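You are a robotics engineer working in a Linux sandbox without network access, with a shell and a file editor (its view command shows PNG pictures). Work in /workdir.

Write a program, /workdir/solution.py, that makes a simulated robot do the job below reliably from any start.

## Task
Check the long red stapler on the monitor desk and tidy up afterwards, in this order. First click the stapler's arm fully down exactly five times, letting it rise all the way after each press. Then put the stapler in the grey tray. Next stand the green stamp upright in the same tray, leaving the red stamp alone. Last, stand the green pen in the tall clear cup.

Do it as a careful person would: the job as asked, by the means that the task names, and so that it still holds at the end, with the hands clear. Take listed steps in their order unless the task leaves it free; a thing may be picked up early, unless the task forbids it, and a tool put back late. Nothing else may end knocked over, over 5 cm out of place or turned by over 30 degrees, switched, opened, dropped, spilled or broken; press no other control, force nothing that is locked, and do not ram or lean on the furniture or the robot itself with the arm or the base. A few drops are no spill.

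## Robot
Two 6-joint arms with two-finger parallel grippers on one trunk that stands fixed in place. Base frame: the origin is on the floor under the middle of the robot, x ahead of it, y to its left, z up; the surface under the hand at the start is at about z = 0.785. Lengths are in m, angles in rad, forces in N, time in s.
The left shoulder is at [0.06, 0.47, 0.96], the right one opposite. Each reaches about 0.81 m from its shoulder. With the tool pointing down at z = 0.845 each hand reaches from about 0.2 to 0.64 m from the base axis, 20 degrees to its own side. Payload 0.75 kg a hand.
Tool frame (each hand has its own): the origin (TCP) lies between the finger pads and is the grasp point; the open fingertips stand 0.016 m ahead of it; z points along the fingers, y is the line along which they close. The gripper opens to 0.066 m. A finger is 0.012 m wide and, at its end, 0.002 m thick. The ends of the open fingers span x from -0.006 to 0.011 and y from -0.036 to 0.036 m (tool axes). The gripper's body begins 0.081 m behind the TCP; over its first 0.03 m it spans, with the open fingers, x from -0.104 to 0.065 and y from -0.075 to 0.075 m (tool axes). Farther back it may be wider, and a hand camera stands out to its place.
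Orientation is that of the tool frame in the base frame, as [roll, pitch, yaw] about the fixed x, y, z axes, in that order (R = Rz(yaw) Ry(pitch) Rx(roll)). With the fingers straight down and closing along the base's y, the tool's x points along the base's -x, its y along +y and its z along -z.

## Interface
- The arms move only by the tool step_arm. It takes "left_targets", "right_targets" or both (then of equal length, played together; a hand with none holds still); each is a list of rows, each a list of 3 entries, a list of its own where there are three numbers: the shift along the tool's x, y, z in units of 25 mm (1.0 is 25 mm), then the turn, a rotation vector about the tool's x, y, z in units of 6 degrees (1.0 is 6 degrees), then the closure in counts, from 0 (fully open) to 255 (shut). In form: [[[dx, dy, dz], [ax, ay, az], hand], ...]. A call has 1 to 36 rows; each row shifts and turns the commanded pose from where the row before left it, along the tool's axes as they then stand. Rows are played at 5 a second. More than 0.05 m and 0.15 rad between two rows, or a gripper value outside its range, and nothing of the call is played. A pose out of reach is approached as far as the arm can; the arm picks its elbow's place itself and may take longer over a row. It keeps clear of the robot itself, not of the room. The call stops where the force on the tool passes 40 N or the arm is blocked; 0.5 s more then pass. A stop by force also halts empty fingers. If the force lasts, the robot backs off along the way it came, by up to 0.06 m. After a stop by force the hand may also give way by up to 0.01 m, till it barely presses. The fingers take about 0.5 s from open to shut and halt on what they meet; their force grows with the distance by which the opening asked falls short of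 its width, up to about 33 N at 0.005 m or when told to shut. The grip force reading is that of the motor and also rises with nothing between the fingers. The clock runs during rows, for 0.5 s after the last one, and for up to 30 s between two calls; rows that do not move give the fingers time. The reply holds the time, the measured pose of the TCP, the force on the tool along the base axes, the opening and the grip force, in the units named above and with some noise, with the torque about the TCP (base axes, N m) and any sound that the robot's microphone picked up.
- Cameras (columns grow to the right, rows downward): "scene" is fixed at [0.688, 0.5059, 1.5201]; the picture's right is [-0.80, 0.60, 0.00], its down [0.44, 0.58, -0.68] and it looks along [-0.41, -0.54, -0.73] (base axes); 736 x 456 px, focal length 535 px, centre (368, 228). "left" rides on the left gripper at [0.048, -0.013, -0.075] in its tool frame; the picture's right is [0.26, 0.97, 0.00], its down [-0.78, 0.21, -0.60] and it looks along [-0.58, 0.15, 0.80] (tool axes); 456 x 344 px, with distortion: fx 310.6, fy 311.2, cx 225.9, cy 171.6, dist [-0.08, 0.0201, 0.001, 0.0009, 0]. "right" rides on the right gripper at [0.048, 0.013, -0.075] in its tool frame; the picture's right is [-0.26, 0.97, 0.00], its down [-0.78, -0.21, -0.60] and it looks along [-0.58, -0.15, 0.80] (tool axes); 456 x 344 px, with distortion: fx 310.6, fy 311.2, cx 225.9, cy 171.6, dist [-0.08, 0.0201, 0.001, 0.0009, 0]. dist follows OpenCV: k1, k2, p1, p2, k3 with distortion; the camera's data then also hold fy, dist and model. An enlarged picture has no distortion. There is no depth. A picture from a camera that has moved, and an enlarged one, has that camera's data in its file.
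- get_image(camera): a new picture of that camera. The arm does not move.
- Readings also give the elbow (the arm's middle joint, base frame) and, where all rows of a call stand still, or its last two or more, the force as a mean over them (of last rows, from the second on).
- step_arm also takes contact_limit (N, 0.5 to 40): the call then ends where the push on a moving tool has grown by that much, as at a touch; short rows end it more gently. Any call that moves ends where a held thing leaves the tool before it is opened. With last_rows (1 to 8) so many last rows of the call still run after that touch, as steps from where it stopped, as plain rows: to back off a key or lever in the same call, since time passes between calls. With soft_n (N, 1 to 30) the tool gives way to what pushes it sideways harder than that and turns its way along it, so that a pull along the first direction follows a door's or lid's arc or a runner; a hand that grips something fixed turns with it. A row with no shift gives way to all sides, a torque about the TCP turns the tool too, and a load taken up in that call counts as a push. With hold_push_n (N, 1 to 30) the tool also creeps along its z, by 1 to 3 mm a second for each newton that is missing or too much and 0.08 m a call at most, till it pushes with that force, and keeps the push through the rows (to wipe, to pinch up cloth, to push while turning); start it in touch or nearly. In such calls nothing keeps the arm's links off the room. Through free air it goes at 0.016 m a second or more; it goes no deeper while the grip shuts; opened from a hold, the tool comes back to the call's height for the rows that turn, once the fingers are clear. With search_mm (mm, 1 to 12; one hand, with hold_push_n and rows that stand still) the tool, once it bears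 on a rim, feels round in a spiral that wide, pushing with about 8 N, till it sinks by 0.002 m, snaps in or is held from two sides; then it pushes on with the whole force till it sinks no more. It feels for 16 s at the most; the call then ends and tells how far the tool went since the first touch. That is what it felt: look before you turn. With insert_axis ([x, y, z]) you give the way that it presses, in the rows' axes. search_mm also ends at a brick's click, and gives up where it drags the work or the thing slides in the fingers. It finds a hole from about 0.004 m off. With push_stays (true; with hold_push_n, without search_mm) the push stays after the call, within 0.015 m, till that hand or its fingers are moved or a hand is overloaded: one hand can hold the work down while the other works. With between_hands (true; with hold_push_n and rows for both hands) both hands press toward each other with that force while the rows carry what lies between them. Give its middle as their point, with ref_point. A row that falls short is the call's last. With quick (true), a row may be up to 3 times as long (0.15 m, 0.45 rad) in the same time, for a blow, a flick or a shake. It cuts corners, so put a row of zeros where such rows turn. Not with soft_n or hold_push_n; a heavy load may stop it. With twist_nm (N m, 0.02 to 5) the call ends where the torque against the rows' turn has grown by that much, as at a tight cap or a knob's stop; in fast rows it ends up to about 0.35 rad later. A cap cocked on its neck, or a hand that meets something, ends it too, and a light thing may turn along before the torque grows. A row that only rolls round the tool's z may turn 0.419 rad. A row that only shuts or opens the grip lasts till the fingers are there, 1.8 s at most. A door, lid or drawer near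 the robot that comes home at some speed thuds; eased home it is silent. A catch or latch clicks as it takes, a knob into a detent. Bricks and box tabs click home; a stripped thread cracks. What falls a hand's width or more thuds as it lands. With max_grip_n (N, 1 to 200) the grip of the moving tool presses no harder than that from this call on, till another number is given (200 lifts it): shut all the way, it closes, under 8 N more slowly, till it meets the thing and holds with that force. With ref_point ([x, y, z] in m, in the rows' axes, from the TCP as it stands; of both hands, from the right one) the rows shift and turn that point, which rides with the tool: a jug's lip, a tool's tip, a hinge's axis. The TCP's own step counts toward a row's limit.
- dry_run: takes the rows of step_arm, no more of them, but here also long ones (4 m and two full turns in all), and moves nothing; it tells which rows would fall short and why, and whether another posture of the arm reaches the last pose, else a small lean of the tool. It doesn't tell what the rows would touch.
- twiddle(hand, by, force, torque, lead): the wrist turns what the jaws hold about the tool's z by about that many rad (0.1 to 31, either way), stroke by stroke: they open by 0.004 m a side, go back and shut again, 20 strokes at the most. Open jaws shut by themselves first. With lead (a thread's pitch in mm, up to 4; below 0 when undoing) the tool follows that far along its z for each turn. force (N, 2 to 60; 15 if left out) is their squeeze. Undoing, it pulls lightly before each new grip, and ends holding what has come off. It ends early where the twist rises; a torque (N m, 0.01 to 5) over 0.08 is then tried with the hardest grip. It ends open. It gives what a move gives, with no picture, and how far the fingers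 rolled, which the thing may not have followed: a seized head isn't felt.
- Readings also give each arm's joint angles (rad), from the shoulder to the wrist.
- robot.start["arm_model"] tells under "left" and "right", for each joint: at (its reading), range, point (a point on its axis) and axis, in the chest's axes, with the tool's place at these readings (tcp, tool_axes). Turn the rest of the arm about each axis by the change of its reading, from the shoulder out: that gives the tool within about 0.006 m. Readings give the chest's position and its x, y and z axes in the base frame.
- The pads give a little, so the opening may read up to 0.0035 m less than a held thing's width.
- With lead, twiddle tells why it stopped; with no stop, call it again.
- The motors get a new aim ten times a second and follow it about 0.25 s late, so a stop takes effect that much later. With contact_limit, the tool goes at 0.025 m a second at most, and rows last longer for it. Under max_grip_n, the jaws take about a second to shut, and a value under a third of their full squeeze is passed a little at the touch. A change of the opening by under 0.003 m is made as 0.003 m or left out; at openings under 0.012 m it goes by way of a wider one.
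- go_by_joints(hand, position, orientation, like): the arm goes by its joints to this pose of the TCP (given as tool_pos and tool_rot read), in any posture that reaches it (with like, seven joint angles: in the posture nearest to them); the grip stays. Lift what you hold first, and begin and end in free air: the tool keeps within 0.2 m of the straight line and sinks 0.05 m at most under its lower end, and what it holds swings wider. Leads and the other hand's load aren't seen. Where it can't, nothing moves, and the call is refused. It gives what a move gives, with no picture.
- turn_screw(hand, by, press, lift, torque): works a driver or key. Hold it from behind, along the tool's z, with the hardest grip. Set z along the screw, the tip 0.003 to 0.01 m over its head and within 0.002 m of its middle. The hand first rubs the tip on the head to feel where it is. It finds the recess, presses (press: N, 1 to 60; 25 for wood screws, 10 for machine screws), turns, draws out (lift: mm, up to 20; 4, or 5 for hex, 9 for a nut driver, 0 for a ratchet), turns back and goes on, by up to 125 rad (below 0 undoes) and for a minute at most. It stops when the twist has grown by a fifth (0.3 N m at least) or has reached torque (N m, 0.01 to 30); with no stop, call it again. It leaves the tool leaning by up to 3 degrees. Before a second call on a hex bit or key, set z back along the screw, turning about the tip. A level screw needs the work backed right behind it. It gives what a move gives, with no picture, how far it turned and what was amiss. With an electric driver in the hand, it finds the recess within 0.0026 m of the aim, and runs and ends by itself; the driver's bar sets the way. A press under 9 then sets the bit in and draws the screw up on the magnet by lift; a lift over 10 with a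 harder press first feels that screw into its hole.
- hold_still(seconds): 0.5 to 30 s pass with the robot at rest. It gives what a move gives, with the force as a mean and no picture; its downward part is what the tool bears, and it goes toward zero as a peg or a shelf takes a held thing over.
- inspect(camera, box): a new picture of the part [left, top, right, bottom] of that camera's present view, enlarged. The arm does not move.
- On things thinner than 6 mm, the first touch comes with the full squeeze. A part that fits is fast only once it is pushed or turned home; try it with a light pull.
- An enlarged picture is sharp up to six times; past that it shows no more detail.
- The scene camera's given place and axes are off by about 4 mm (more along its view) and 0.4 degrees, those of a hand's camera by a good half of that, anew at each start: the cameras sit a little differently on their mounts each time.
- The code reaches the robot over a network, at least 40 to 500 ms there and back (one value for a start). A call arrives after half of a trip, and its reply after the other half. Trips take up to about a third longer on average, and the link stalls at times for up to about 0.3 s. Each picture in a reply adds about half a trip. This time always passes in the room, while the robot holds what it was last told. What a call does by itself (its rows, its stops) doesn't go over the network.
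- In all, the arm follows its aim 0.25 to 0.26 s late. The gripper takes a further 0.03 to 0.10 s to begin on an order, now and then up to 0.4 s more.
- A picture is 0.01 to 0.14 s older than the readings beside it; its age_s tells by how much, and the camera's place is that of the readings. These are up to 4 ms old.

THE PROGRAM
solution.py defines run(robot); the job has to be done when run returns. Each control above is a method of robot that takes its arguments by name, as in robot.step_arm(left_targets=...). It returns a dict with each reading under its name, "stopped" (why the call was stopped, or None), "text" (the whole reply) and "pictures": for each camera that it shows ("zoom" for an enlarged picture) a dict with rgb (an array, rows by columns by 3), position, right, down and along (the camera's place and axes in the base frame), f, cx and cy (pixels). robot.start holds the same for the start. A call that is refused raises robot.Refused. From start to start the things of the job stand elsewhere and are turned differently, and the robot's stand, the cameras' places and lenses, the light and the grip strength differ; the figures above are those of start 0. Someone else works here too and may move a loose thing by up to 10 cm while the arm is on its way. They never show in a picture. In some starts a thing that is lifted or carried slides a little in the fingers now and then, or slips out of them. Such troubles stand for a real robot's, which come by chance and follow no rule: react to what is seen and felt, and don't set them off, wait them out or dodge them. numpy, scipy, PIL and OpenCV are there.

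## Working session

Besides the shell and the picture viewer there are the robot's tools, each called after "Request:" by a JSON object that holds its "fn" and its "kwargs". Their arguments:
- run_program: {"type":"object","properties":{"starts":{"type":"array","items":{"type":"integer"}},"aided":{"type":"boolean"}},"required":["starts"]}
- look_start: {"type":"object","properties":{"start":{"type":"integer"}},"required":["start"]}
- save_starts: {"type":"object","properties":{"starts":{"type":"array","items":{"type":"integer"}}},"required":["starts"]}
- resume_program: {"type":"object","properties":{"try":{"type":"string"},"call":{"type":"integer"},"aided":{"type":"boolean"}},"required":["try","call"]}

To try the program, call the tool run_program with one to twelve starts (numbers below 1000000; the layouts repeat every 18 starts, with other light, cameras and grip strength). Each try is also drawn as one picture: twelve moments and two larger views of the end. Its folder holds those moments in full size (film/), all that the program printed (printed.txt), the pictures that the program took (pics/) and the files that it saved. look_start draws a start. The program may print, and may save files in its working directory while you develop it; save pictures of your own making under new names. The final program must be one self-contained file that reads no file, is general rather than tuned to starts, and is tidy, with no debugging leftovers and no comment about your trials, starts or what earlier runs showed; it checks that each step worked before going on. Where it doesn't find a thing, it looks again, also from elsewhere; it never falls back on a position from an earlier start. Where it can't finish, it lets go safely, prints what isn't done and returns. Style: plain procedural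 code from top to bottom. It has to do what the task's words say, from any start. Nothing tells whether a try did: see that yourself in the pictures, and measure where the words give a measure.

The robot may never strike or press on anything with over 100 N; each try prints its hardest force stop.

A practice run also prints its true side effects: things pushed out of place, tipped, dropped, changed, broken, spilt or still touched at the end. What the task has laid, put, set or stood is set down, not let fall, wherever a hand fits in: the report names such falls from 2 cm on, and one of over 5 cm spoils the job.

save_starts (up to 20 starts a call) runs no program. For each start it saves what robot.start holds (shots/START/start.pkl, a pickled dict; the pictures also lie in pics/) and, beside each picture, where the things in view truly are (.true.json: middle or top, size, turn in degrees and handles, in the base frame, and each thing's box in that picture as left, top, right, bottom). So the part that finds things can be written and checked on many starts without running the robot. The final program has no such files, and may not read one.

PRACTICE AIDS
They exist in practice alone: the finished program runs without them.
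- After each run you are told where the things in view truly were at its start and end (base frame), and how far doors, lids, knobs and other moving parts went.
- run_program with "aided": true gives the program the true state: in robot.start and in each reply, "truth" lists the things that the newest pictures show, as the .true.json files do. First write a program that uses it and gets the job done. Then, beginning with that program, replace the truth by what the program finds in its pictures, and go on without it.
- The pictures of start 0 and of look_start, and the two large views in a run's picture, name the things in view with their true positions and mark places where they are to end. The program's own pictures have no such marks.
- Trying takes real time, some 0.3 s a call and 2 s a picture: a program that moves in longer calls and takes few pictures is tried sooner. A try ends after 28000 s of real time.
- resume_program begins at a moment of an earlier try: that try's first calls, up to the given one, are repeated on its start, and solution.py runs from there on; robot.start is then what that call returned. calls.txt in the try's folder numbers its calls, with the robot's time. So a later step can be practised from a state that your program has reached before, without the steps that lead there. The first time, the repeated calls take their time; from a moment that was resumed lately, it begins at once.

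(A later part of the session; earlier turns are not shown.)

Request:
{"fn": "run_program", "kwargs": {"starts": [42,43,44,45,46,47,48,49,50,51,52,53]}}

```text
start 42: the program ran to its end; ended at 414 s after 251 calls; force stops 0; side effects: none; picture: runs/014_start42/film.png
truly, at the start (base frame, m): stapler arm middle [0.457, -0.044, 0.826], turned to -0.0 degrees (shut 0.0, open 9.0); stapler middle [0.456, -0.044, 0.801], turned -8.0 degrees; scrap tray top [0.353, -0.228, 0.788], turned -164.0 degrees; passed stamp middle [0.56, -0.02, 0.82], turned -90.0 degrees; pen middle [0.311, 0.209, 0.79], turned -138.0 degrees; tall sample cup middle [0.414, 0.172, 0.828], turned -29.0 degrees; scrap tray middle [0.353, -0.228, 0.796], turned -164.0 degrees; computer power button middle [0.627, 0.185, 0.914], slid to -0.0 (shut 0.0, open 0.004); reject stamp middle [0.53, 0.25, 0.82], turned -90.0 degrees
truly, at the end (base frame, m): stapler arm middle [0.362, -0.261, 0.829], turned to -0.0 degrees (shut 0.0, open 9.0); stapler middle [0.363, -0.261, 0.804], turned -164.0 degrees; passed stamp middle [0.381, -0.187, 0.823], turned -164.0 degrees; pen middle [0.415, 0.182, 0.859], turned 63.0 degrees; tall sample cup middle [0.414, 0.172, 0.828], turned -29.0 degrees; scrap tray middle [0.351, -0.228, 0.796], turned -164.0 degrees; reject stamp middle [0.53, 0.25, 0.82], turned -90.0 degrees; computer power button middle [0.627, 0.185, 0.914], slid to -0.0 (shut 0.0, open 0.004)
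truly, parts that move: stapler arm turns from 0 (shut) to 9 (open) degrees: -0 at the start, -0 to 9 on the way, -0 at the end; computer power button slides from 0 (shut) to 4 (open) mm: -0 at the start, -0 to -0 on the way, -0 at the end; die plug knob slides from 0 (shut) to 35 (open) mm: 0 at the start, 0 to 0 on the way, 0 at the end; melt flow tester start button slides from 0 (shut) to 4 (open) mm: -0 at the start, -0 to -0 on the way, -0 at the end; melt flow tester heat button slides from 0 (shut) to 4 (open) mm: -0 at the start, -0 to -0 on the way, -0 at the end; melt flow tester purge button slides from 0 (shut) to 4 (open) mm: -0 at the start, -0 to -0 on the way, -0 at the end; melt flow tester cut button slides from 0 (shut) to 4 (open) mm: -0 at the start, -0 to -0 on the way, -0 at the end; right desk outlet switch turns from 0 (shut) to 24 (open) degrees: 24 at the start, 24 to 24 on the way, 24 at the end
All done.

start 43: the program ran to its end; ended at 552 s after 479 calls; force stops 0; side effects: none; picture: runs/014_start43/film.png
truly, at the start (base frame, m): stapler arm middle [0.379, 0.089, 0.826], turned to -0.0 degrees (shut 0.0, open 9.0); stapler middle [0.379, 0.088, 0.801], turned 89.0 degrees; scrap tray top [0.399, -0.188, 0.788], turned 27.0 degrees; passed stamp middle [0.56, 0.03, 0.82], turned -90.0 degrees; pen middle [0.36, 0.227, 0.79], turned -18.0 degrees; tall sample cup middle [0.447, 0.152, 0.828], turned 103.0 degrees; computer power button middle [0.627, 0.235, 0.914], slid to -0.0 (shut 0.0, open 0.004); reject stamp middle [0.53, 0.3, 0.82], turned -90.0 degrees; scrap tray middle [0.399, -0.188, 0.796], turned 27.0 degrees; tied cable bundle middle [0.676, 0.116, 0.799], turned -78.0 degrees; computer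 monitor middle [0.735, 0.535, 1.062], turned -90.0 degrees
truly, at the end (base frame, m): stapler arm middle [0.402, -0.156, 0.829], turned to -0.0 degrees (shut 0.0, open 9.0); stapler middle [0.4, -0.156, 0.804], turned 25.0 degrees; passed stamp middle [0.467, -0.212, 0.823], turned -156.0 degrees; pen middle [0.443, 0.149, 0.858], turned -141.0 degrees; tall sample cup middle [0.45, 0.154, 0.828], turned 106.0 degrees; scrap tray middle [0.41, -0.187, 0.796], turned 24.0 degrees; reject stamp middle [0.53, 0.3, 0.82], turned -90.0 degrees
truly, parts that move: stapler arm turns from 0 (shut) to 9 (open) degrees: -0 at the start, -0 to 9 on the way, -0 at the end; computer power button slides from 0 (shut) to 4 (open) mm: -0 at the start, -0 to -0 on the way, -0 at the end; melt flow tester start button slides from 0 (shut) to 4 (open) mm: -0 at the start, -0 to -0 on the way, -0 at the end; melt flow tester heat button slides from 0 (shut) to 4 (open) mm: -0 at the start, -0 to -0 on the way, -0 at the end; melt flow tester purge button slides from 0 (shut) to 4 (open) mm: -0 at the start, -0 to -0 on the way, -0 at the end; melt flow bench drawer slides from 0 (shut) to 410 (open) mm: 0 at the start, 0 to 0 on the way, 0 at the end; melt flow bench drawer key turns from 0 (shut) to 90 (open) degrees: 0 at the start, 0 to 0 on the way, 0 at the end; right desk outlet switch turns from 0 (shut) to 24 (open) degrees: 24 at the start, 24 to 24 on the way, 24 at the end
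Trouble: the tray is not where it was.
Trouble: the pen slipped out of the fingers.
Trouble: the cup is not where it was.
Trouble: the cup is not where it was.
Trouble: the pen can't be set down as it is held.
Trouble: the pen can't be set down as it is held.
Trouble: the pen can't be set down as it is held.
Trouble: the pen can't be set down as it is held.
Trouble: the pen can't be set down as it is held.
Trouble: the pen can't be set down as it is held.
Trouble: the cup is not where it was.
Trouble: the pen can't be set down as it is held.
Trouble: the cup is not where it was.
Trouble: the pen can't be set down as it is held.
Trouble: the pen can't be set down as it is held.
Trouble: the pen can't be set down as it is held.
Trouble: the pen can't be set down as it is held.
Trouble: the cup is not where it was.
Trouble: the pen can't be set down as it is held.
Trouble: the pen can't be set down as it is held.
Trouble: the pen can't be set down as it is held.
Not done: put the pen in the cup; see that the stapler has stayed; see that the green stamp has stayed; see that the pen has stayed.

start 44: the program ran to its end; ended at 450 s after 299 calls; force stops 0; side effects: none; picture: runs/014_start44/film.png
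truly, at the start (base frame, m): stapler arm middle [0.382, -0.002, 0.826], turned to -0.0 degrees (shut 0.0, open 9.0); stapler middle [0.381, -0.001, 0.801], turned -42.0 degrees; scrap tray top [0.377, -0.225, 0.788], turned 101.0 degrees; passed stamp middle [0.56, -0.02, 0.82], turned -90.0 degrees; pen middle [0.274, 0.152, 0.79], turned 54.0 degrees; tall sample cup middle [0.434, 0.198, 0.828], turned 90.0 degrees; computer power button middle [0.627, 0.185, 0.914], slid to -0.0 (shut 0.0, open 0.004); reject stamp middle [0.53, 0.25, 0.82], turned -90.0 degrees; scrap tray middle [0.377, -0.225, 0.796], turned 101.0 degrees; tied cable bundle middle [0.676, 0.066, 0.799], turned -78.0 degrees
truly, at the end (base frame, m): stapler arm middle [0.41, -0.218, 0.829], turned to -0.0 degrees (shut 0.0, open 9.0); stapler middle [0.411, -0.219, 0.804], turned 101.0 degrees; passed stamp middle [0.327, -0.194, 0.823], turned 101.0 degrees; pen middle [0.433, 0.208, 0.859], turned 74.0 degrees; tall sample cup middle [0.434, 0.198, 0.828], turned 90.0 degrees; scrap tray middle [0.377, -0.225, 0.796], turned 101.0 degrees; reject stamp middle [0.53, 0.25, 0.82], turned -90.0 degrees; computer power button middle [0.627, 0.185, 0.914], slid to -0.0 (shut 0.0, open 0.004); computer monitor middle [0.735, 0.485, 1.062], turned -90.0 degrees
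truly, parts that move: stapler arm turns from 0 (shut) to 9 (open) degrees: -0 at the start, -0 to 9 on the way, -0 at the end; computer power button slides from 0 (shut) to 4 (open) mm: -0 at the start, -0 to -0 on the way, -0 at the end; die plug knob slides from 0 (shut) to 35 (open) mm: 0 at the start, 0 to 0 on the way, 0 at the end; right desk outlet switch turns from 0 (shut) to 24 (open) degrees: 24 at the start, 24 to 24 on the way, 24 at the end
Trouble: the green stamp can't be set down as it is held.
All done.

start 45: the program ran to its end; ended at 354 s after 249 calls; force stops 0; side effects: none; picture: runs/014_start45/film.png
truly, at the start (base frame, m): stapler arm middle [0.363, -0.035, 0.826], turned to -0.0 degrees (shut 0.0, open 9.0); stapler middle [0.362, -0.035, 0.801], turned -4.0 degrees; scrap tray top [0.323, -0.257, 0.788], turned -78.0 degrees; passed stamp middle [0.56, -0.02, 0.82], turned -90.0 degrees; pen middle [0.368, 0.232, 0.79], turned -161.0 degrees; tall sample cup middle [0.412, 0.073, 0.828], turned 161.0 degrees; scrap tray middle [0.323, -0.257, 0.796], turned -78.0 degrees; computer power button middle [0.627, 0.185, 0.914], slid to -0.0 (shut 0.0, open 0.004); reject stamp middle [0.53, 0.25, 0.82], turned -90.0 degrees; power adapter middle [0.665, -0.095, 0.801], turned -98.0 degrees; tied cable bundle middle [0.676, 0.066, 0.799], turned -78.0 degrees
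truly, at the end (base frame, m): stapler arm middle [0.364, -0.251, 0.829], turned to -0.0 degrees (shut 0.0, open 9.0); stapler middle [0.364, -0.25, 0.804], turned -79.0 degrees; passed stamp middle [0.272, -0.227, 0.823], turned 102.0 degrees; pen middle [0.408, 0.083, 0.859], turned 106.0 degrees; tall sample cup middle [0.412, 0.073, 0.828], turned 161.0 degrees; scrap tray middle [0.323, -0.257, 0.796], turned -78.0 degrees; reject stamp middle [0.53, 0.25, 0.82], turned -90.0 degrees; computer power button middle [0.627, 0.185, 0.914], slid to -0.0 (shut 0.0, open 0.004)
truly, parts that move: stapler arm turns from 0 (shut) to 9 (open) degrees: -0 at the start, -0 to 9 on the way, -0 at the end; computer power button slides from 0 (shut) to 4 (open) mm: -0 at the start, -0 to -0 on the way, -0 at the end; melt flow tester start button slides from 0 (shut) to 4 (open) mm: -0 at the start, -0 to -0 on the way, -0 at the end; melt flow tester heat button slides from 0 (shut) to 4 (open) mm: -0 at the start, -0 to -0 on the way, -0 at the end; melt flow tester purge button slides from 0 (shut) to 4 (open) mm: -0 at the start, -0 to -0 on the way, -0 at the end; melt flow bench drawer slides from 0 (shut) to 410 (open) mm: 0 at the start, 0 to 0 on the way, 0 at the end; melt flow tester cut button slides from 0 (shut) to 4 (open) mm: -0 at the start, -0 to -0 on the way, -0 at the end
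Trouble: the pen is not where it was.
All done.

start 46: the program ran to its end; ended at 560 s after 402 calls; force stops 0; side effects: none; picture: runs/014_start46/film.png
truly, at the start (base frame, m): stapler arm middle [0.328, -0.043, 0.826], turned to -0.0 degrees (shut 0.0, open 9.0); stapler middle [0.329, -0.043, 0.801], turned -178.0 degrees; scrap tray top [0.313, -0.178, 0.788], turned 178.0 degrees; passed stamp middle [0.56, -0.02, 0.82], turned -90.0 degrees; pen middle [0.401, 0.06, 0.79], turned -158.0 degrees; tall sample cup middle [0.46, 0.253, 0.828], turned -152.0 degrees; scrap tray middle [0.313, -0.178, 0.796], turned 178.0 degrees; reject stamp middle [0.53, 0.25, 0.82], turned -90.0 degrees; computer power button middle [0.627, 0.185, 0.914], slid to -0.0 (shut 0.0, open 0.004); power adapter middle [0.665, -0.095, 0.801], turned -98.0 degrees
truly, at the end (base frame, m): stapler arm middle [0.314, -0.144, 0.829], turned to -0.0 degrees (shut 0.0, open 9.0); stapler middle [0.315, -0.144, 0.804], turned 178.0 degrees; passed stamp middle [0.354, -0.223, 0.823], turned 178.0 degrees; pen middle [0.463, 0.243, 0.86], turned -86.0 degrees; tall sample cup middle [0.46, 0.253, 0.828], turned -152.0 degrees; scrap tray middle [0.313, -0.178, 0.796], turned 178.0 degrees
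truly, parts that move: stapler arm turns from 0 (shut) to 9 (open) degrees: -0 at the start, -0 to 9 on the way, -0 at the end; computer power button slides from 0 (shut) to 4 (open) mm: -0 at the start, -0 to -0 on the way, -0 at the end; die plug knob slides from 0 (shut) to 35 (open) mm: 0 at the start, 0 to 0 on the way, 0 at the end
Trouble: the pen is not where it was.
Trouble: the pen can't be set down as it is held.
Trouble: the pen can't be set down as it is held.
Trouble: the pen can't be set down as it is held.
Trouble: the pen can't be set down as it is held.
Trouble: the pen can't be set down as it is held.
Trouble: the pen can't be set down as it is held.
Trouble: the pen can't be set down as it is held.
Trouble: the pen can't be set down as it is held.
All done.

start 47: the program ran to its end; ended at 346 s after 255 calls; force stops 0; side effects: none; picture: runs/014_start47/film.png
truly, at the start (base frame, m): stapler arm middle [0.404, -0.028, 0.826], turned to -0.0 degrees (shut 0.0, open 9.0); stapler middle [0.403, -0.028, 0.801], turned 12.0 degrees; scrap tray top [0.326, -0.183, 0.788], turned 2.0 degrees; passed stamp middle [0.51, -0.02, 0.82], turned -90.0 degrees; pen middle [0.218, 0.132, 0.79], turned -78.0 degrees; tall sample cup middle [0.35, 0.23, 0.828], turned -16.0 degrees; computer power button middle [0.577, 0.185, 0.914], slid to -0.0 (shut 0.0, open 0.004); reject stamp middle [0.48, 0.25, 0.82], turned -90.0 degrees; scrap tray middle [0.326, -0.183, 0.796], turned 2.0 degrees; tied cable bundle middle [0.626, 0.066, 0.799], turned -78.0 degrees; power adapter middle [0.615, -0.095, 0.801], turned -98.0 degrees
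truly, at the end (base frame, m): stapler arm middle [0.327, -0.149, 0.829], turned to -0.0 degrees (shut 0.0, open 9.0); stapler middle [0.325, -0.149, 0.804], turned 3.0 degrees; scrap tray top [0.326, -0.183, 0.788], turned 2.0 degrees; passed stamp middle [0.349, -0.227, 0.823], turned 3.0 degrees; pen middle [0.35, 0.219, 0.86], turned -99.0 degrees; tall sample cup middle [0.35, 0.23, 0.828], turned -16.0 degrees; scrap tray middle [0.326, -0.183, 0.796], turned 2.0 degrees; reject stamp middle [0.48, 0.25, 0.82], turned -90.0 degrees
truly, parts that move: stapler arm turns from 0 (shut) to 9 (open) degrees: -0 at the start, -0 to 9 on the way, -0 at the end; computer power button slides from 0 (shut) to 4 (open) mm: -0 at the start, -0 to -0 on the way, -0 at the end; melt flow tester start button slides from 0 (shut) to 4 (open) mm: -0 at the start, -0 to -0 on the way, -0 at the end; melt flow tester heat button slides from 0 (shut) to 4 (open) mm: -0 at the start, -0 to -0 on the way, -0 at the end; right desk outlet switch turns from 0 (shut) to 24 (open) degrees: 24 at the start, 24 to 24 on the way, 24 at the end; melt flow tester purge button slides from 0 (shut) to 4 (open) mm: -0 at the start, -0 to -0 on the way, -0 at the end
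All done.

start 48: the program ran to its end; ended at 488 s after 333 calls; force stops 0; side effects: none; picture: runs/014_start48/film.png
truly, at the start (base frame, m): stapler arm middle [0.461, 0.073, 0.826], turned to -0.0 degrees (shut 0.0, open 9.0); stapler middle [0.462, 0.072, 0.801], turned 132.0 degrees; scrap tray top [0.36, -0.207, 0.788], turned 108.0 degrees; passed stamp middle [0.56, -0.02, 0.82], turned -90.0 degrees; pen middle [0.305, 0.148, 0.79], turned 166.0 degrees; tall sample cup middle [0.352, 0.085, 0.828], turned 9.0 degrees; scrap tray middle [0.36, -0.207, 0.796], turned 108.0 degrees; reject stamp middle [0.53, 0.25, 0.82], turned -90.0 degrees; computer power button middle [0.627, 0.185, 0.914], slid to -0.0 (shut 0.0, open 0.004); power adapter middle [0.665, -0.095, 0.801], turned -98.0 degrees
truly, at the end (base frame, m): stapler arm middle [0.394, -0.197, 0.829], turned to -0.0 degrees (shut 0.0, open 9.0); stapler middle [0.393, -0.196, 0.804], turned -72.0 degrees; passed stamp middle [0.331, -0.259, 0.823], turned 108.0 degrees; pen middle [0.352, 0.095, 0.859], turned 79.0 degrees; tall sample cup middle [0.352, 0.085, 0.828], turned 9.0 degrees; scrap tray middle [0.36, -0.207, 0.796], turned 108.0 degrees; reject stamp middle [0.53, 0.25, 0.82], turned -90.0 degrees
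truly, parts that move: stapler arm turns from 0 (shut) to 9 (open) degrees: -0 at the start, -0 to 9 on the way, -0 at the end; computer power button slides from 0 (shut) to 4 (open) mm: -0 at the start, -0 to -0 on the way, -0 at the end; right desk outlet switch turns from 0 (shut) to 24 (open) degrees: 24 at the start, 24 to 24 on the way, 24 at the end
Trouble: the green stamp can't be set down as it is held.
All done.

start 49: the program ran to its end; ended at 478 s after 280 calls; force stops 0; side effects: none; picture: runs/014_start49/film.png
truly, at the start (base frame, m): stapler arm middle [0.492, 0.096, 0.826], turned to -0.0 degrees (shut 0.0, open 9.0); stapler middle [0.493, 0.096, 0.801], turned -169.0 degrees; scrap tray top [0.357, -0.247, 0.788], turned -105.0 degrees; passed stamp middle [0.56, -0.02, 0.82], turned -90.0 degrees; pen middle [0.304, 0.117, 0.79], turned 164.0 degrees; tall sample cup middle [0.46, 0.236, 0.828], turned -139.0 degrees; reject stamp middle [0.53, 0.25, 0.82], turned -90.0 degrees; computer power button middle [0.627, 0.185, 0.914], slid to -0.0 (shut 0.0, open 0.004); scrap tray middle [0.357, -0.247, 0.796], turned -105.0 degrees; tied cable bundle middle [0.676, 0.066, 0.799], turned -78.0 degrees
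truly, at the end (base frame, m): stapler arm middle [0.39, -0.257, 0.829], turned to -0.0 degrees (shut 0.0, open 9.0); stapler middle [0.39, -0.256, 0.804], turned -105.0 degrees; scrap tray top [0.358, -0.247, 0.788], turned -105.0 degrees; passed stamp middle [0.339, -0.2, 0.823], turned -105.0 degrees; pen middle [0.456, 0.245, 0.859], turned 94.0 degrees; tall sample cup middle [0.46, 0.236, 0.828], turned -139.0 degrees; scrap tray middle [0.358, -0.247, 0.796], turned -105.0 degrees; reject stamp middle [0.53, 0.25, 0.82], turned -90.0 degrees; computer monitor middle [0.735, 0.485, 1.062], turned -90.0 degrees; computer power button middle [0.627, 0.185, 0.914], slid to -0.0 (shut 0.0, open 0.004)
truly, parts that move: stapler arm turns from 0 (shut) to 9 (open) degrees: -0 at the start, -0 to 9 on the way, -0 at the end; computer power button slides from 0 (shut) to 4 (open) mm: -0 at the start, -0 to -0 on the way, -0 at the end; die plug knob slides from 0 (shut) to 35 (open) mm: 0 at the start, 0 to 0 on the way, 0 at the end; melt flow tester start button slides from 0 (shut) to 4 (open) mm: -0 at the start, -0 to -0 on the way, -0 at the end; melt flow tester heat button slides from 0 (shut) to 4 (open) mm: -0 at the start, -0 to -0 on the way, -0 at the end; melt flow tester purge button slides from 0 (shut) to 4 (open) mm: -0 at the start, -0 to -0 on the way, -0 at the end; melt flow bench drawer slides from 0 (shut) to 410 (open) mm: 0 at the start, 0 to 0 on the way, 0 at the end; right desk outlet switch turns from 0 (shut) to 24 (open) degrees: 24 at the start, 24 to 24 on the way, 24 at the end
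All done.

start 50: the program ran to its end; ended at 452 s after 301 calls; force stops 0; side effects: none; picture: runs/014_start50/film.png
truly, at the start (base frame, m): stapler arm middle [0.488, -0.045, 0.826], turned to -0.0 degrees (shut 0.0, open 9.0); stapler middle [0.487, -0.045, 0.801], turned -5.0 degrees; scrap tray top [0.428, -0.201, 0.788], turned 165.0 degrees; passed stamp middle [0.61, 0.03, 0.82], turned -90.0 degrees; pen middle [0.326, 0.099, 0.79], turned -89.0 degrees; tall sample cup middle [0.489, 0.235, 0.828], turned 0.0 degrees; scrap tray middle [0.428, -0.201, 0.796], turned 165.0 degrees; reject stamp middle [0.58, 0.3, 0.82], turned -90.0 degrees
truly, at the end (base frame, m): stapler arm middle [0.438, -0.171, 0.829], turned to -0.0 degrees (shut 0.0, open 9.0); stapler middle [0.437, -0.171, 0.804], turned -15.0 degrees; scrap tray top [0.428, -0.201, 0.788], turned 165.0 degrees; passed stamp middle [0.455, -0.254, 0.823], turned -15.0 degrees; pen middle [0.488, 0.245, 0.859], turned 89.0 degrees; tall sample cup middle [0.489, 0.235, 0.828], turned 0.0 degrees; reject stamp middle [0.58, 0.3, 0.82], turned -90.0 degrees; scrap tray middle [0.428, -0.201, 0.796], turned 165.0 degrees; computer power button middle [0.677, 0.235, 0.914], slid to -0.0 (shut 0.0, open 0.004)
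truly, parts that move: stapler arm turns from 0 (shut) to 9 (open) degrees: -0 at the start, -0 to 9 on the way, -0 at the end; die plug knob slides from 0 (shut) to 35 (open) mm: 0 at the start, 0 to 0 on the way, 0 at the end; computer power button slides from 0 (shut) to 4 (open) mm: -0 at the start, -0 to -0 on the way, -0 at the end; melt flow tester start button slides from 0 (shut) to 4 (open) mm: -0 at the start, -0 to -0 on the way, -0 at the end; melt flow bench drawer slides from 0 (shut) to 410 (open) mm: 0 at the start, 0 to 0 on the way, 0 at the end
All done.

start 51: the program ran to its end; ended at 453 s after 266 calls; force stops 0; side effects: none; picture: runs/014_start51/film.png
truly, at the start (base frame, m): stapler arm middle [0.438, 0.047, 0.826], turned to -0.0 degrees (shut 0.0, open 9.0); stapler middle [0.438, 0.046, 0.801], turned 86.0 degrees; scrap tray top [0.35, -0.222, 0.788], turned -31.0 degrees; passed stamp middle [0.56, -0.07, 0.82], turned -90.0 degrees; pen middle [0.333, 0.19, 0.79], turned -33.0 degrees; tall sample cup middle [0.38, 0.081, 0.828], turned 87.0 degrees; scrap tray middle [0.35, -0.222, 0.796], turned -31.0 degrees; reject stamp middle [0.53, 0.2, 0.82], turned -90.0 degrees; computer power button middle [0.627, 0.135, 0.914], slid to -0.0 (shut 0.0, open 0.004); power adapter middle [0.665, -0.145, 0.801], turned -98.0 degrees
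truly, at the end (base frame, m): stapler arm middle [0.369, -0.195, 0.829], turned to -0.0 degrees (shut 0.0, open 9.0); stapler middle [0.367, -0.194, 0.804], turned -31.0 degrees; scrap tray top [0.35, -0.222, 0.788], turned -31.0 degrees; passed stamp middle [0.362, -0.281, 0.823], turned 149.0 degrees; pen middle [0.371, 0.087, 0.859], turned -35.0 degrees; tall sample cup middle [0.38, 0.081, 0.828], turned 87.0 degrees; scrap tray middle [0.35, -0.222, 0.796], turned -31.0 degrees; reject stamp middle [0.53, 0.2, 0.82], turned -90.0 degrees
truly, parts that move: stapler arm turns from 0 (shut) to 9 (open) degrees: -0 at the start, -0 to 9 on the way, -0 at the end; computer power button slides from 0 (shut) to 4 (open) mm: -0 at the start, -0 to -0 on the way, -0 at the end; melt flow tester start button slides from 0 (shut) to 4 (open) mm: -0 at the start, -0 to -0 on the way, -0 at the end; right desk outlet switch turns from 0 (shut) to 24 (open) degrees: 24 at the start, 24 to 24 on the way, 24 at the end
Trouble: the pen is not where it was.
All done.

start 52: the program ran to its end; ended at 527 s after 356 calls; force stops 0; side effects: none; picture: runs/014_start52/film.png
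truly, at the start (base frame, m): stapler arm middle [0.471, 0.011, 0.826], turned to -0.0 degrees (shut 0.0, open 9.0); stapler middle [0.471, 0.01, 0.801], turned 106.0 degrees; scrap tray top [0.406, -0.214, 0.788], turned -144.0 degrees; passed stamp middle [0.61, 0.03, 0.82], turned -90.0 degrees; pen middle [0.43, 0.172, 0.79], turned -70.0 degrees; tall sample cup middle [0.527, 0.286, 0.828], turned 169.0 degrees; scrap tray middle [0.406, -0.214, 0.796], turned -144.0 degrees; reject stamp middle [0.58, 0.3, 0.82], turned -90.0 degrees; computer power button middle [0.677, 0.235, 0.914], slid to -0.0 (shut 0.0, open 0.004)
truly, at the end (base frame, m): stapler arm middle [0.429, -0.243, 0.829], turned to -0.0 degrees (shut 0.0, open 9.0); stapler middle [0.427, -0.244, 0.804], turned 37.0 degrees; passed stamp middle [0.414, -0.154, 0.823], turned 36.0 degrees; pen middle [0.519, 0.293, 0.859], turned 133.0 degrees; tall sample cup middle [0.527, 0.286, 0.828], turned 169.0 degrees; scrap tray middle [0.406, -0.213, 0.796], turned -144.0 degrees; reject stamp middle [0.58, 0.3, 0.82], turned -90.0 degrees; computer power button middle [0.677, 0.235, 0.914], slid to -0.0 (shut 0.0, open 0.004); computer monitor middle [0.785, 0.535, 1.062], turned -90.0 degrees
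truly, parts that move: stapler arm turns from 0 (shut) to 9 (open) degrees: -0 at the start, -0 to 9 on the way, -0 at the end; computer power button slides from 0 (shut) to 4 (open) mm: -0 at the start, -0 to -0 on the way, -0 at the end; die plug knob slides from 0 (shut) to 35 (open) mm: 0 at the start, 0 to 0 on the way, 0 at the end; melt flow tester start button slides from 0 (shut) to 4 (open) mm: -0 at the start, -0 to -0 on the way, -0 at the end; melt flow tester heat button slides from 0 (shut) to 4 (open) mm: -0 at the start, -0 to -0 on the way, -0 at the end; melt flow tester purge button slides from 0 (shut) to 4 (open) mm: -0 at the start, -0 to -0 on the way, -0 at the end; melt flow bench drawer slides from 0 (shut) to 410 (open) mm: 0 at the start, 0 to 0 on the way, 0 at the end; melt flow tester cut button slides from 0 (shut) to 4 (open) mm: -0 at the start, -0 to -0 on the way, -0 at the end
All done.

start 53: the program ran to its end; ended at 574 s after 373 calls; force stops 0; side effects: none; picture: runs/014_start53/film.png
truly, at the start (base frame, m): stapler arm middle [0.453, 0.013, 0.826], turned to -0.0 degrees (shut 0.0, open 9.0); stapler middle [0.454, 0.012, 0.801], turned 141.0 degrees; scrap tray top [0.416, -0.195, 0.788], turned 47.0 degrees; passed stamp middle [0.56, -0.02, 0.82], turned -90.0 degrees; pen middle [0.289, 0.035, 0.79], turned 80.0 degrees; tall sample cup middle [0.41, 0.122, 0.828], turned -59.0 degrees; scrap tray middle [0.416, -0.195, 0.796], turned 47.0 degrees; reject stamp middle [0.53, 0.25, 0.82], turned -90.0 degrees; computer power button middle [0.627, 0.185, 0.914], slid to -0.0 (shut 0.0, open 0.004); power adapter middle [0.665, -0.095, 0.801], turned -98.0 degrees
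truly, at the end (base frame, m): stapler arm middle [0.393, -0.17, 0.829], turned to -0.0 degrees (shut 0.0, open 9.0); stapler middle [0.392, -0.171, 0.804], turned 47.0 degrees; scrap tray top [0.416, -0.195, 0.788], turned 47.0 degrees; passed stamp middle [0.476, -0.196, 0.823], turned -133.0 degrees; pen middle [0.4, 0.119, 0.859], turned -174.0 degrees; tall sample cup middle [0.41, 0.122, 0.828], turned -59.0 degrees; scrap tray middle [0.416, -0.195, 0.796], turned 47.0 degrees; reject stamp middle [0.53, 0.25, 0.82], turned -90.0 degrees; computer power button middle [0.627, 0.185, 0.914], slid to -0.0 (shut 0.0, open 0.004)
truly, parts that move: stapler arm turns from 0 (shut) to 9 (open) degrees: -0 at the start, -0 to 9 on the way, -0 at the end; computer power button slides from 0 (shut) to 4 (open) mm: -0 at the start, -0 to -0 on the way, -0 at the end; die plug knob slides from 0 (shut) to 35 (open) mm: 0 at the start, 0 to 0 on the way, 0 at the end; melt flow tester start button slides from 0 (shut) to 4 (open) mm: -0 at the start, -0 to -0 on the way, -0 at the end; right desk outlet switch turns from 0 (shut) to 24 (open) degrees: 24 at the start, 24 to 24 on the way, 24 at the end
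Trouble: the stapler is not where it was.
All done.
```

```bash
cd /workdir; cat /tmp/t31a.txt | cut -c1-260; python3 dev/sumlog.py 014 43 46| cut -c1-900; grep -v " see " runs/014_start43/log.txt | sed -n '/PLAN green/,$p' | grep -v "== back\|== tidy\|== find" | cut -c1-150 | head -90
```

```text
stapler 27 of 27
4 green stamp [0.6  0.05] r0.68 yaw -77 gap 83  !!! no hand can take the green stamp
green stamp 26 of 27
43 press l q3=1.2 F19 w slid0/0 | apler r t30/180 q3=1.1 F22 w32.7>35.1 slid1/1 | !! set_down the tray is not where it was q3=1.1 F17 w slid8/6 | stamp l t50/-90 RELAY q3=1.1 F20 w47.0 slid1/1 | stamp r t10/-0 q3=1.3 F16 w23.0 slid6/2 | pen l t10/-0 @41.7 q3=1.9 F10 w8.1 slid1/1 | !! play the pen slipped out of the fingers q3=1.9 F10 w slid0/0 | pen l t10/-0 @33.7 q3=1.9 F12 w8.4 slid2/2 | !! set_down the cup is not where it was q3=1.9 F18 w slid3/1 | !! set_down the cup is not where it was q3=1.9 F16 w slid3/0 | !! set_down the pen can't be set down as it is hel q3=1.9 F16 w slid5/1 | !! set_down the pen can't be set down as it is hel | !! set_down the pen can't be set down as it is hel | !! set_down the pen can't be set down as it is hel | !! set_down the pen can't be set down as it is hel | !! set_down the pen can't be set down as it is hel q3=1.9 F8 w slid1/0 | !! set_down the cup is
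46 press r q3=1.1 F28 w slid0/0 | apler r t0/-0 q3=1.3 F19 w32.5 slid1/1 | stamp r t40/165 RELAY q3=1.1 F28 w23.2 slid2/0 | stamp r t0/180 q3=1.2 F20 w23.2 slid1/0 | pen l t10/180 @30.3 | !! pick_up the pen is not where it was q3=1.3 F15 w slid0/0 | pen r t10/180 @30.3 RELAY q3=1.3 F11 w8.4 slid4/1 | !! set_down the pen can't be set down as it is hel q3=1.3 F9 w slid1/0 | !! set_down the pen can't be set down as it is hel q3=1.3 F9 w slid1/2 | !! set_down the pen can't be set down as it is hel q3=1.3 F10 w slid0/1 | !! set_down the pen can't be set down as it is hel q3=1.3 F9 w slid1/0 | !! set_down the pen can't be set down as it is hel q3=1.3 F10 w slid1/1 | !! set_down the pen can't be set down as it is hel q3=1.3 F10 w slid1/0 | !! set_down the pen can't be set down as it is hel q3=1.3 F10 w slid0/0 | !! set_down the pen can't be set down as it is hel q3=1.3 F23 w slid4/5 | pen l t0/
 210.2 c157 PLAN green stamp left tilt 50 turn -90 [ 0.  0. 52.] RELAY
 210.2 c157 == pick_up green stamp
 216.9 c158  travel r [ 258.2 -270.9 1132.8] miss [1.7 0.7 0.3] 0.2deg q [ 0.8 -0.6  2.   0.   1.2 -0. ] w66.0
 223.4 c159  travel l [522.8  32.6 869.5] miss [-6.1 -7.3  4. ] 1.5deg q [-0.9  0.8  1.1  1.   0.9 -1.5] w66.0
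 223.4 c162  look green stamp True moved [-0.1  0.1 -0. ] [-0. -0.  0.] at [560.9  33.1 785.3] err 
 229.4 c166  reach l [544.1  32.9 851.5] miss [ 0.5 -0.5  3. ] 0.3deg F [  8.8 -10.3  -1.5] w66.0
 229.4 c167  look green stamp True moved [-0.  0.  0.] [-0.  -0.   0.1] at [560.9  33.1 785.3] err 
 232.9 c169  reach l [560.9  33.2 837.3] miss [ 0.2  0.  -0.3] 0.2deg F [ 7.8 -8.7 -0.6] w66.0
 236.2 c172  fingers l 0 ->47.0 32.2
 240.1 c174  reach l [559.9  33.  862.8] miss [ 2.4 -1.3  9. ] 1.2deg F [ 10.1 -15.3  -7.9] w47.0
 240.1 c174 == set_down green stamp
 240.1 c177  look green stamp True moved [ 0.2 -0.5 -0.5] [ 0.1  0.8 -0.4] TCP in thing [ 0.   1.2 52.3] held
 242.8 c178  travel r [ 197.2 -234.5 1118.4] miss [-0.   0.9  2.8] 0.8deg q [ 1.  -0.5  1.9 -0.   1.4 -0. ] w66.0
 247.9 c179  travel l [333.8   0.  872.3] miss [-1.1 -0.2  0.1] 0.8deg q [-1.3  0.7  1.5  1.1  1.1 -1.9] w47.0
 247.9 c182  look green stamp True moved [0.1 0.5 0.2] [ 0.3 -0.6  0.3] TCP in thing [-0.4  0.8 52.5] held
 253.3 c186  reach l [334.2  -0.4 872.5] miss [0.9 0.  1.3] 0.2deg F [-2.5 12.6  2.7] w47.0
 257.6 c189  reach l [334.2  -0.4 847.5] miss [-0.5  0.2 -0.8] 0.5deg F [-1.9  9.7  0.4] w47.0
 257.6 c192  look green stamp True moved [-0.2 -0.2 -0. ] [ 0.  -0.1 -0. ] TCP in thing [-0.3  0.8 52.4] held
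 259.4 c193  reach l [334.1  -0.2 847.4] miss [-0.4 -0.1 -0.2] 0.2deg F [ 1.2 -6.6 -2.4] w47.0
 263.3 c196  reach l [334.1  -0.2 837.4] miss [-0.6 -0.1 -0.6] 0.2deg F [  5.5 -15.5  -6.3] w47.0
 267.0 c199  fingers l 0.066 ->66.0 0.1
 270.1 c200  reach l [295.4  -0.1 870.9] miss [-0.1 -1.3  1. ] 0.2deg F [  4.6 -17.2  -6. ] w66.0
 276.6 c201  travel l [ 197.8  235.  1118.2] miss [ 5.6 -1.2 -6.8] 2.0deg q [-1.1 -0.6  1.9  0.   1.4 -0. ] w66.0
 276.6 c202  look tray True moved [-0.   0.1 -0. ] [-0. -0. -0.] at [ 412.7 -187.6  784.9] err 
 276.6 c203  look green stamp True moved [-0.2 -0.1 -0.1] [-0.1  0.1 -0.1] at [335.6  -0.6 784.8] err 
 276.6 c204 PLAN green stamp right tilt 10 turn -0 [ 0.  0. 52.] 
 276.6 c204 == pick_up green stamp
 279.6 c205  travel l [ 197.7  234.9 1118.2] miss [ 0.9 -1.1 -3.5] 0.9deg q [-1.  -0.5  1.9  0.   1.4  0. ] w66.0
 284.4 c206  travel r [335.4  -9.  886. ] miss [ 0.4 -1.7  3.5] 0.4deg q [ 1.   0.6  1.3  0.1  1.1 -0.6] w66.0
 284.4 c208  look green stamp True moved [-0.3  0.1  0.3] [-0.1 -0.1 -0.1] at [335.4  -0.5 785. ] err 
 290.2 c212  reach r [335.1  -4.  858.7] miss [-0.2  0.6  0.9] 0.3deg F [-5.4 -8.  -3.1] w66.0
 290.2 c213  look green stamp True moved [0.1 0.1 0. ] [ 0.  -0.  -0.1] at [335.5  -0.4 785. ] err 
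 292.4 c214  reach r [335.2  -0.2 837. ] miss [-0.5  0.8 -0.1] 0.3deg F [-3.3 -6.4  3.5] w66.0
 295.9 c217  fingers r 0 ->23.0 30.2
 299.8 c219  reach r [335.8   0.2 861.6] miss [ 0.7 -0.4 -0.3] 0.4deg F [ 2.1  4.  -8.2] w23.0
 299.8 c219 == set_down green stamp
 299.8 c222  look green stamp True moved [-0.5 -1.1 -0.1] [-0.3 -0.1 -0.3] TCP in thing [ 0.1  0.8 51.4] held
 302.0 c223  travel l [ 192.4  223.1 1131.2] miss [3.3 3.5 1.2] 0.4deg q [-1.1 -0.6  2.   0.   1.2 -0. ] w66.0
 302.0 c224  look tray True moved [-0.1 -0.  -0. ] [ 0. -0. -0.] at [ 412.4 -187.4  784.9] err 
 312.9 c227  travel r [ 467.5 -210.9  874.1] miss [-0.1  0.2  0.8] 0.4deg q [ 0.6  0.4  1.6 -0.   0.9  0.2] w23.0
 312.9 c228  look tray True moved [-0.1 -0.1  0. ] [-0. -0.  0.] at [ 412.3 -187.6  784.9] err 
 312.9 c231  look green stamp True moved [ 2.4 -0.8  5.2] [ 0.5  2.  -0.4] TCP in thing [-0.3  1.1 56.9] held
 318.6 c235  reach r [ 466.7 -210.9  879.6] miss [1.5 1.  2.2] 0.6deg F [-13.1  -8.6  -0.4] w23.0
 324.2 c239  reach r [ 466.7 -210.9  854.6] miss [0.8 0.5 0.3] 0.1deg F [ 6.9  5.2 -6.6] w23.0
 324.2 c240  look tray True moved [-0.  0. -0.] [ 0. -0.  0.] at [ 412.1 -187.5  784.8] err 
 324.2 c243  look green stamp True moved [-0.   0.3  0.3] [ 0.  -0.1  0.2] TCP in thing [-0.3  0.8 57.2] held
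 326.1 c244  reach r [ 466.7 -211.1  854.9] miss [-0.3  0.1 -0.7] 0.2deg F [-13.9  -7.4  -0.1] w23.0
 331.1 c248  reach r [ 466.7 -211.1  844.9] miss [-0.9 -1.2 -1.7] 0.4deg F [6.6 6.  8.9] w23.0
 334.9 c251  fingers r 0.066 ->66.0 0.0
 338.0 c252  reach r [ 455.3 -216.5  891. ] miss [ 0.7  0.5 -0.3] 0.5deg F [ 0.7 -0.1 -9.4] w66.0
 345.7 c253  travel r [ 285.7 -326.5 1111.9] miss [ 0.3  5.1 -2.7] 1.2deg q [ 0.5 -0.5  1.9  0.   1.4 -0. ] w66.0
 345.7 c254  look tray True moved [ 0.  0. -0.] [ 0. -0.  0.] at [ 412.1 -187.4  784.8] err 
 345.7 c255  look green stamp True moved [ 0.2 -0.4 -0.2] [-0.3 -0.2  0.2] at [ 470.  -211.9  789. ] err 
 345.7 c256  look cup True moved [-0.3  0.1  0. ] [ 0.  -0.  -0.1] at [445.2 154.1 785.2] err 
 345.7 c257  look pen True moved [-0.2 -0.  -0. ] [-0.  -0.   0.1] at [358.2 229.9 789.8] err 
 345.7 c258 PLAN pen left tilt 10 turn -0 [41.7 -0.  13.1] 
 345.7 c258 == pick_up pen
 351.2 c259  travel r [ 158.4 -207.6 1131.5] miss [ 1.8  2.3 -1.3] 0.8deg q [ 1.2 -0.6  2.  -0.   1.2  0. ] w66.0
 357.2 c261  travel l [390.2 219.9 852. ] miss [-2.  -3.1  1.1] 0.7deg q [-0.7  0.3  1.9  0.1  0.8 -0.4] w28.1
 357.2 c263  look pen True moved [-0.2 -0.  -0. ] [ 0.  0. -0.] at [358.3 229.9 789.8] err 
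 360.9 c265  reach l [394.5 218.4 824.4] miss [ 0.6 -0.8  0.1] 0.5deg F [-0.2  0.1 -3. ] w28.1
 360.9 c266  look pen True moved [ 0.  0. -0.] [-0. -0.  0.] at [358.3 229.9 789.8] err 
 366.8 c270  reach l [398.1 217.3 802.7] miss [ 1.  -0.8  0.8] 0.4deg F [ 4.9 -4.6  0.1] w27.9
 370.3 c273  fingers l 0 ->8.1 32.8
 372.4 c274  reach l [397.3 217.2 827. ] miss [ 1.5 -2.2  5.6] 0.9deg F [ 0.3 -0.4 -9.6] w8.1
 372.4 c274 == set_down pen
 372.4 c277  look pen True moved [-1.2 -0.6  0. ] [ 0.2  0.5 -0.1] TCP in thing [39.7  0.1 12.5] held
 374.8 c278  travel r [ 207.8 -230.7 1133.7] miss [1.1 2.  7.8] 1.1deg q [ 1.  -0.6  2.   0.   1.2 -0. ] w66.0
 374.8 c281  look cup True moved [ 0.  -0.2 -0. ] [ 0.  -0.   0.3] at [445.3 153.9 785.1] err 
 374.8 c282 TEXT stopped in row 10 (left hand): the held thing left the tool; the commanded pose is now the measured one ['stopped in row 10 (left han
 378.7 c282 !! play the pen slipped out of the fingers
 381.9 c283  reach l [383.5 213.3 893.7] miss [-0.5 -0.5 -0. ] 0.5deg F [ 2.2 -0.2 -9.5] w0.0
 385.9 c284  travel l [ 225.5  253.9 1117.8] miss [ 2.9 -2.  -2.7] 1.0deg q [-0.9 -0.5  1.9  0.   1.4 -0. ] w0.0
 387.3 c286  look cup True moved [-0.   0.2 -0. ] [ 0.   0.  -0.2] at [445.3 154.1 785.1] err 
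 387.3 c290  search scene pen False True [367.7 224.3 790. ]
 387.3 c293  look pen True moved [ 0.3 -0.1 -0. ] [ 0.  0. -0.] at [368.  224.2 790. ] err 
 387.3 c294 PLAN pen left tilt 10 turn -0 [33.7 -0.  13.1] 
 387.3 c294 == pick_up pen
 392.1 c295  travel r [ 162.3 -209.2 1131.3] miss [ 2.  -0.1 -2.9] 0.9deg q [ 1.2 -0.6  2.  -0.   1.2  0. ] w66.0
 398.0 c297  travel l [392.4 217.5 852.3] miss [-4.4  2.9 -2.3] 1.0deg q [-0.7  0.3  1.9  0.1  0.8 -0.5] w28.1
 398.0 c299  look pen True moved [-0.1 -0.1 -0. ] [ 0.  0. -0.] at [368.2 224.2 790. ] err 
 403.0 c302  reach l [396.9 216.1 824.7] miss [ 0.4 -0.2 -0.1] 0.4deg F [-8.9  8.6  0.6] w28.1
 403.0 c303  look pen True moved [-0.  0. -0.] [0. 0. 0.] at [368.2 224.2 790. ] err 
 406.3 c305  reach l [400.6 215.1 803. ] miss [0.6 0.5 0. ] 0.2deg F [-3.1  2.3 -1.3] w28.1
 409.8 c308  fingers l 0 ->8.4 32.8
 412.0 c309  reach l [399.7 213.6 828.2] miss [ 1.1 -1.4  8.4] 1.3deg F [ 1.3 -2.1 -9.2] w8.4
 412.0 c309 == set_down pen
 412.0 c312  look pen True moved [-1.3 -1.5 -0.5] [ 0.8  0.9 -0.1] TCP in thing [31.8 -0.3 13.1] held
 414.3 c313  travel r [ 207.9 -230.7 1133.7] miss [ 0.4  3.8 -6.3] 1.2deg q [ 1.  -0.6  2.   0.   1.2 -0. ] w66.0
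 414.3 c316  look cup True moved [ 0.  -0.3 -0. ] [-0. -0. -0.] at [445.7 153.7 785.1] err 
```

```bash
cd /workdir; sed -n '/ c316 /,$p' runs/014_start43/log.txt | grep -v "== back\|== tidy" | cut -c1-130 | head -40; echo; sed -n '/PLAN stapler/,/tray is not/p' runs/014_start43/log.txt | tail -14 | cut -c1-140; echo; sed -n '/PLAN pen right/,$p' runs/014_start46/log.txt | grep -v " see \|== " | cut -c1-130 | head -14
```

```text
 414.3 c316  see v159 right f1383 red+100/83 cup+86/91 pen?125/9
 414.3 c316  look cup True moved [ 0.  -0.3 -0. ] [-0. -0. -0.] at [445.7 153.7 785.1] err 
 428.9 c319  travel l [434.8 146.9 987.9] miss [-0.5  0.3  0.8] 0.4deg q [-1.1  0.7  1.6  1.7  1.8 -2.3] w8.4
 428.9 c320  see v160 scene f2528 
 428.9 c321  see v161 right f1383 cup+100/61
 428.9 c321  look cup True moved [-0.1 -0.2 -0. ] [-0.  -0.   0.2] at [445.7 153.5 785.1] err 
 428.9 c324  see v162 left f292 pen?125/16
 428.9 c324  see v163 scene f1815 red+100/27
 428.9 c324  see v164 right f1031 cup?100/2
 428.9 c324  look pen True moved [ 1.4 -0.3 -1. ] [0.3 1.9 0.2] TCP in thing [32.9  0.  13.4] held
 433.4 c327  reach l [434.1 146.9 989.1] miss [-0.   0.2  0.3] 0.3deg F [ 0.5 -3.9  2.8] w8.4
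 436.6 c329  reach l [434.1 146.9 964.1] miss [-0.4 -0.1  0.6] 0.2deg F [0.  3.  0.8] w8.4
 436.6 c330  see v165 scene f2528 
 436.6 c331  see v166 right f1383 cup?97/45
 436.6 c331  look cup False moved [-0.  0.  0.] [-0.  0.  0.] at [445.5 153.6 785.1] err 
 436.6 c331 !! set_down the cup is not where it was
 438.9 c332  reach l [434.5 147.  983.4] miss [ 0.2 -0.5  4. ] 0.5deg F [  7.  -13.8  -9.5] w8.4
 438.9 c332 == set_down pen
 438.9 c335  see v167 left f292 pen?111/14
 438.9 c335  see v168 scene f1819 red+100/33
 438.9 c335  see v169 right f1022 cup?100/3
 438.9 c335  look pen True moved [-2.6  0.2  1.3] [-0.1  0.2  0.1] TCP in thing [30.  -0.2 14.3] held
 441.3 c336  travel r [ 206.7 -232.9 1178.6] miss [ 0.8  2.5 -2. ] 0.5deg q [ 1.  -0.6  1.8  0.   1.4 -0. ] w66.0
 441.3 c336 == find cup
 441.3 c337  see v170 scene f2528 
 441.3 c338  see v171 right f1441 cup+100/50
 441.3 c338  look cup True moved [ 0. -0.  0.] [-0.  -0.   0.1] at [445.5 153.5 785.1] err 
 441.3 c338  travel l [433.5 146.2 986.2] miss [-0.9 -1.2  6.4] 0.7deg q [-1.1  0.7  1.6  1.7  1.8 -2.3] w8.4
 441.3 c339  see v172 scene f2528 
 441.3 c340  see v173 right f1441 cup+100/50
 441.3 c340  look cup True moved [-0. -0.  0.] [-0.  -0.   0.1] at [445.5 153.5 785.1] err 
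 441.3 c343  see v174 left f292 pen?125/16
 441.3 c343  see v175 scene f1819 red+100/31
 441.3 c343  see v176 right f1062 
 441.3 c343  look pen True moved [-2.3  0.   0.6] [0.1 0.5 0.1] TCP in thing [27.5 -0.1 14.7] held
 444.0 c344  reach l [433.2 146.  983.7] miss [-0.1 -0.4  0.4] 0.4deg F [-0.2  3.1  2.3] w8.4
 447.1 c346  reach l [433.2 146.  958.7] miss [ 0.3 -0.  -0.6] 0.5deg F [-5.3 10.1  5.2] w8.4
 447.1 c347  see v177 scene f2528 
 447.1 c348  see v178 right f1450 cup?100/34
 447.1 c348  look cup False moved [-0.1  0.1  0. ] [0. 0. 0.] at [445.5 153.6 785.1] err 

 152.3 c103  see v043 right f292 sta-5/66 tra?100/14
 152.3 c103  see v044 scene f1796 sta+71/44 tra-35/80
 152.3 c103  see v045 left f833 sta-10/47 tra+95/86
 152.3 c103  see v046 right f292 sta-14/44 tra?100/17
 152.3 c103  see v047 scene f1796 sta-30/69 tra-33/66
 152.3 c103  see v048 left f833 sta-26/67 tra+100/70
 152.3 c103  look stapler True moved [ 0.2 -0.4  0. ] [ 0.1  0.1 -0. ] TCP in thing [ 1.2 -1.4 42. ] held
 158.0 c106  reach r [ 385.9 -159.   864.9] miss [0.2 0.5 0.6] 0.3deg F [ 7.5  8.  -0.3] w35.1
 163.7 c110  reach r [ 385.9 -159.   839.9] miss [ 0.1 -2.  -2.2] 0.3deg F [-9.3 -1.5 13.7] w35.0
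 163.7 c111  see v049 scene f1210 sta?45/69 tra-39/80 cup?100/31
 163.7 c112  see v050 left f569 sta?53/56 tra?53/80
 163.7 c113  see v051 right f292 sta?59/34
 163.7 c113  look tray False moved [-0. -0.  0.] [ 0. -0. -0.] at [ 402.4 -190.2  784.9] err 
 163.7 c113 !! set_down the tray is not where it was

 365.7 c256 PLAN pen right tilt 10 turn 180 [30.3  0.  13.1] RELAY
 372.0 c257  travel l [ 234.4  257.7 1121.6] miss [-1.1 -1.4  0.9] 0.3deg q [-0.9 -0.5  1.9 -0.   1.3  0. ] w65.9
 378.6 c259  travel r [393.9 -48.  852.2] miss [-2.  -0.8  4.2] 0.3deg q [ 0.9  0.7  1.3 -0.1  1.   0.5] w27.9
 378.6 c261  look pen True moved [-0.   0.2 -0. ] [-0.  0. -0.] at [428.9 -30.4 789.9] err 
 381.2 c262  reach r [398.3 -45.6 824.6] miss [-0.5 -0.1 -0.4] 0.5deg F [-6.  -6.6  4.9] w27.9
 381.2 c263  look pen True moved [ 0.1  0.  -0. ] [-0.  0. -0.] at [428.9 -30.4 789.9] err 
 387.2 c267  reach r [401.8 -43.9 803. ] miss [-1.1  0.1  0.1] 0.4deg F [4.3 5.1 3.6] w27.9
 390.9 c270  fingers r 0 ->8.4 21.8
 395.0 c272  reach r [403.1 -44.4 827.9] miss [ 0.1 -0.8 -1.8] 0.4deg F [ 5.1  6.5 -6.8] w8.4
 395.0 c275  look pen True moved [-1.8  0.6 -3. ] [-0.3 -0.5 -1.3] TCP in thing [30.6  1.  10. ] held
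 395.0 c275 !! set_down the pen can't be set down as it is held
 398.7 c276  reach r [402.1 -44.  849. ] miss [1.1 1.4 3.3] 0.3deg F [-1.9 -2.5 -8.9] w8.4
 398.7 c279  look pen True moved [-0.6 -0.3 -0.3] [ 0.  -0.2  0. ] TCP in thing [31.1  0.7  9.7] held
 402.1 c280  travel l [ 290.   342.5 1107.1] miss [-1.  -1.3 -0. ] 0.5deg q [-0.5 -0.5  1.9 -0.   1.5  0. ] w65.9
```

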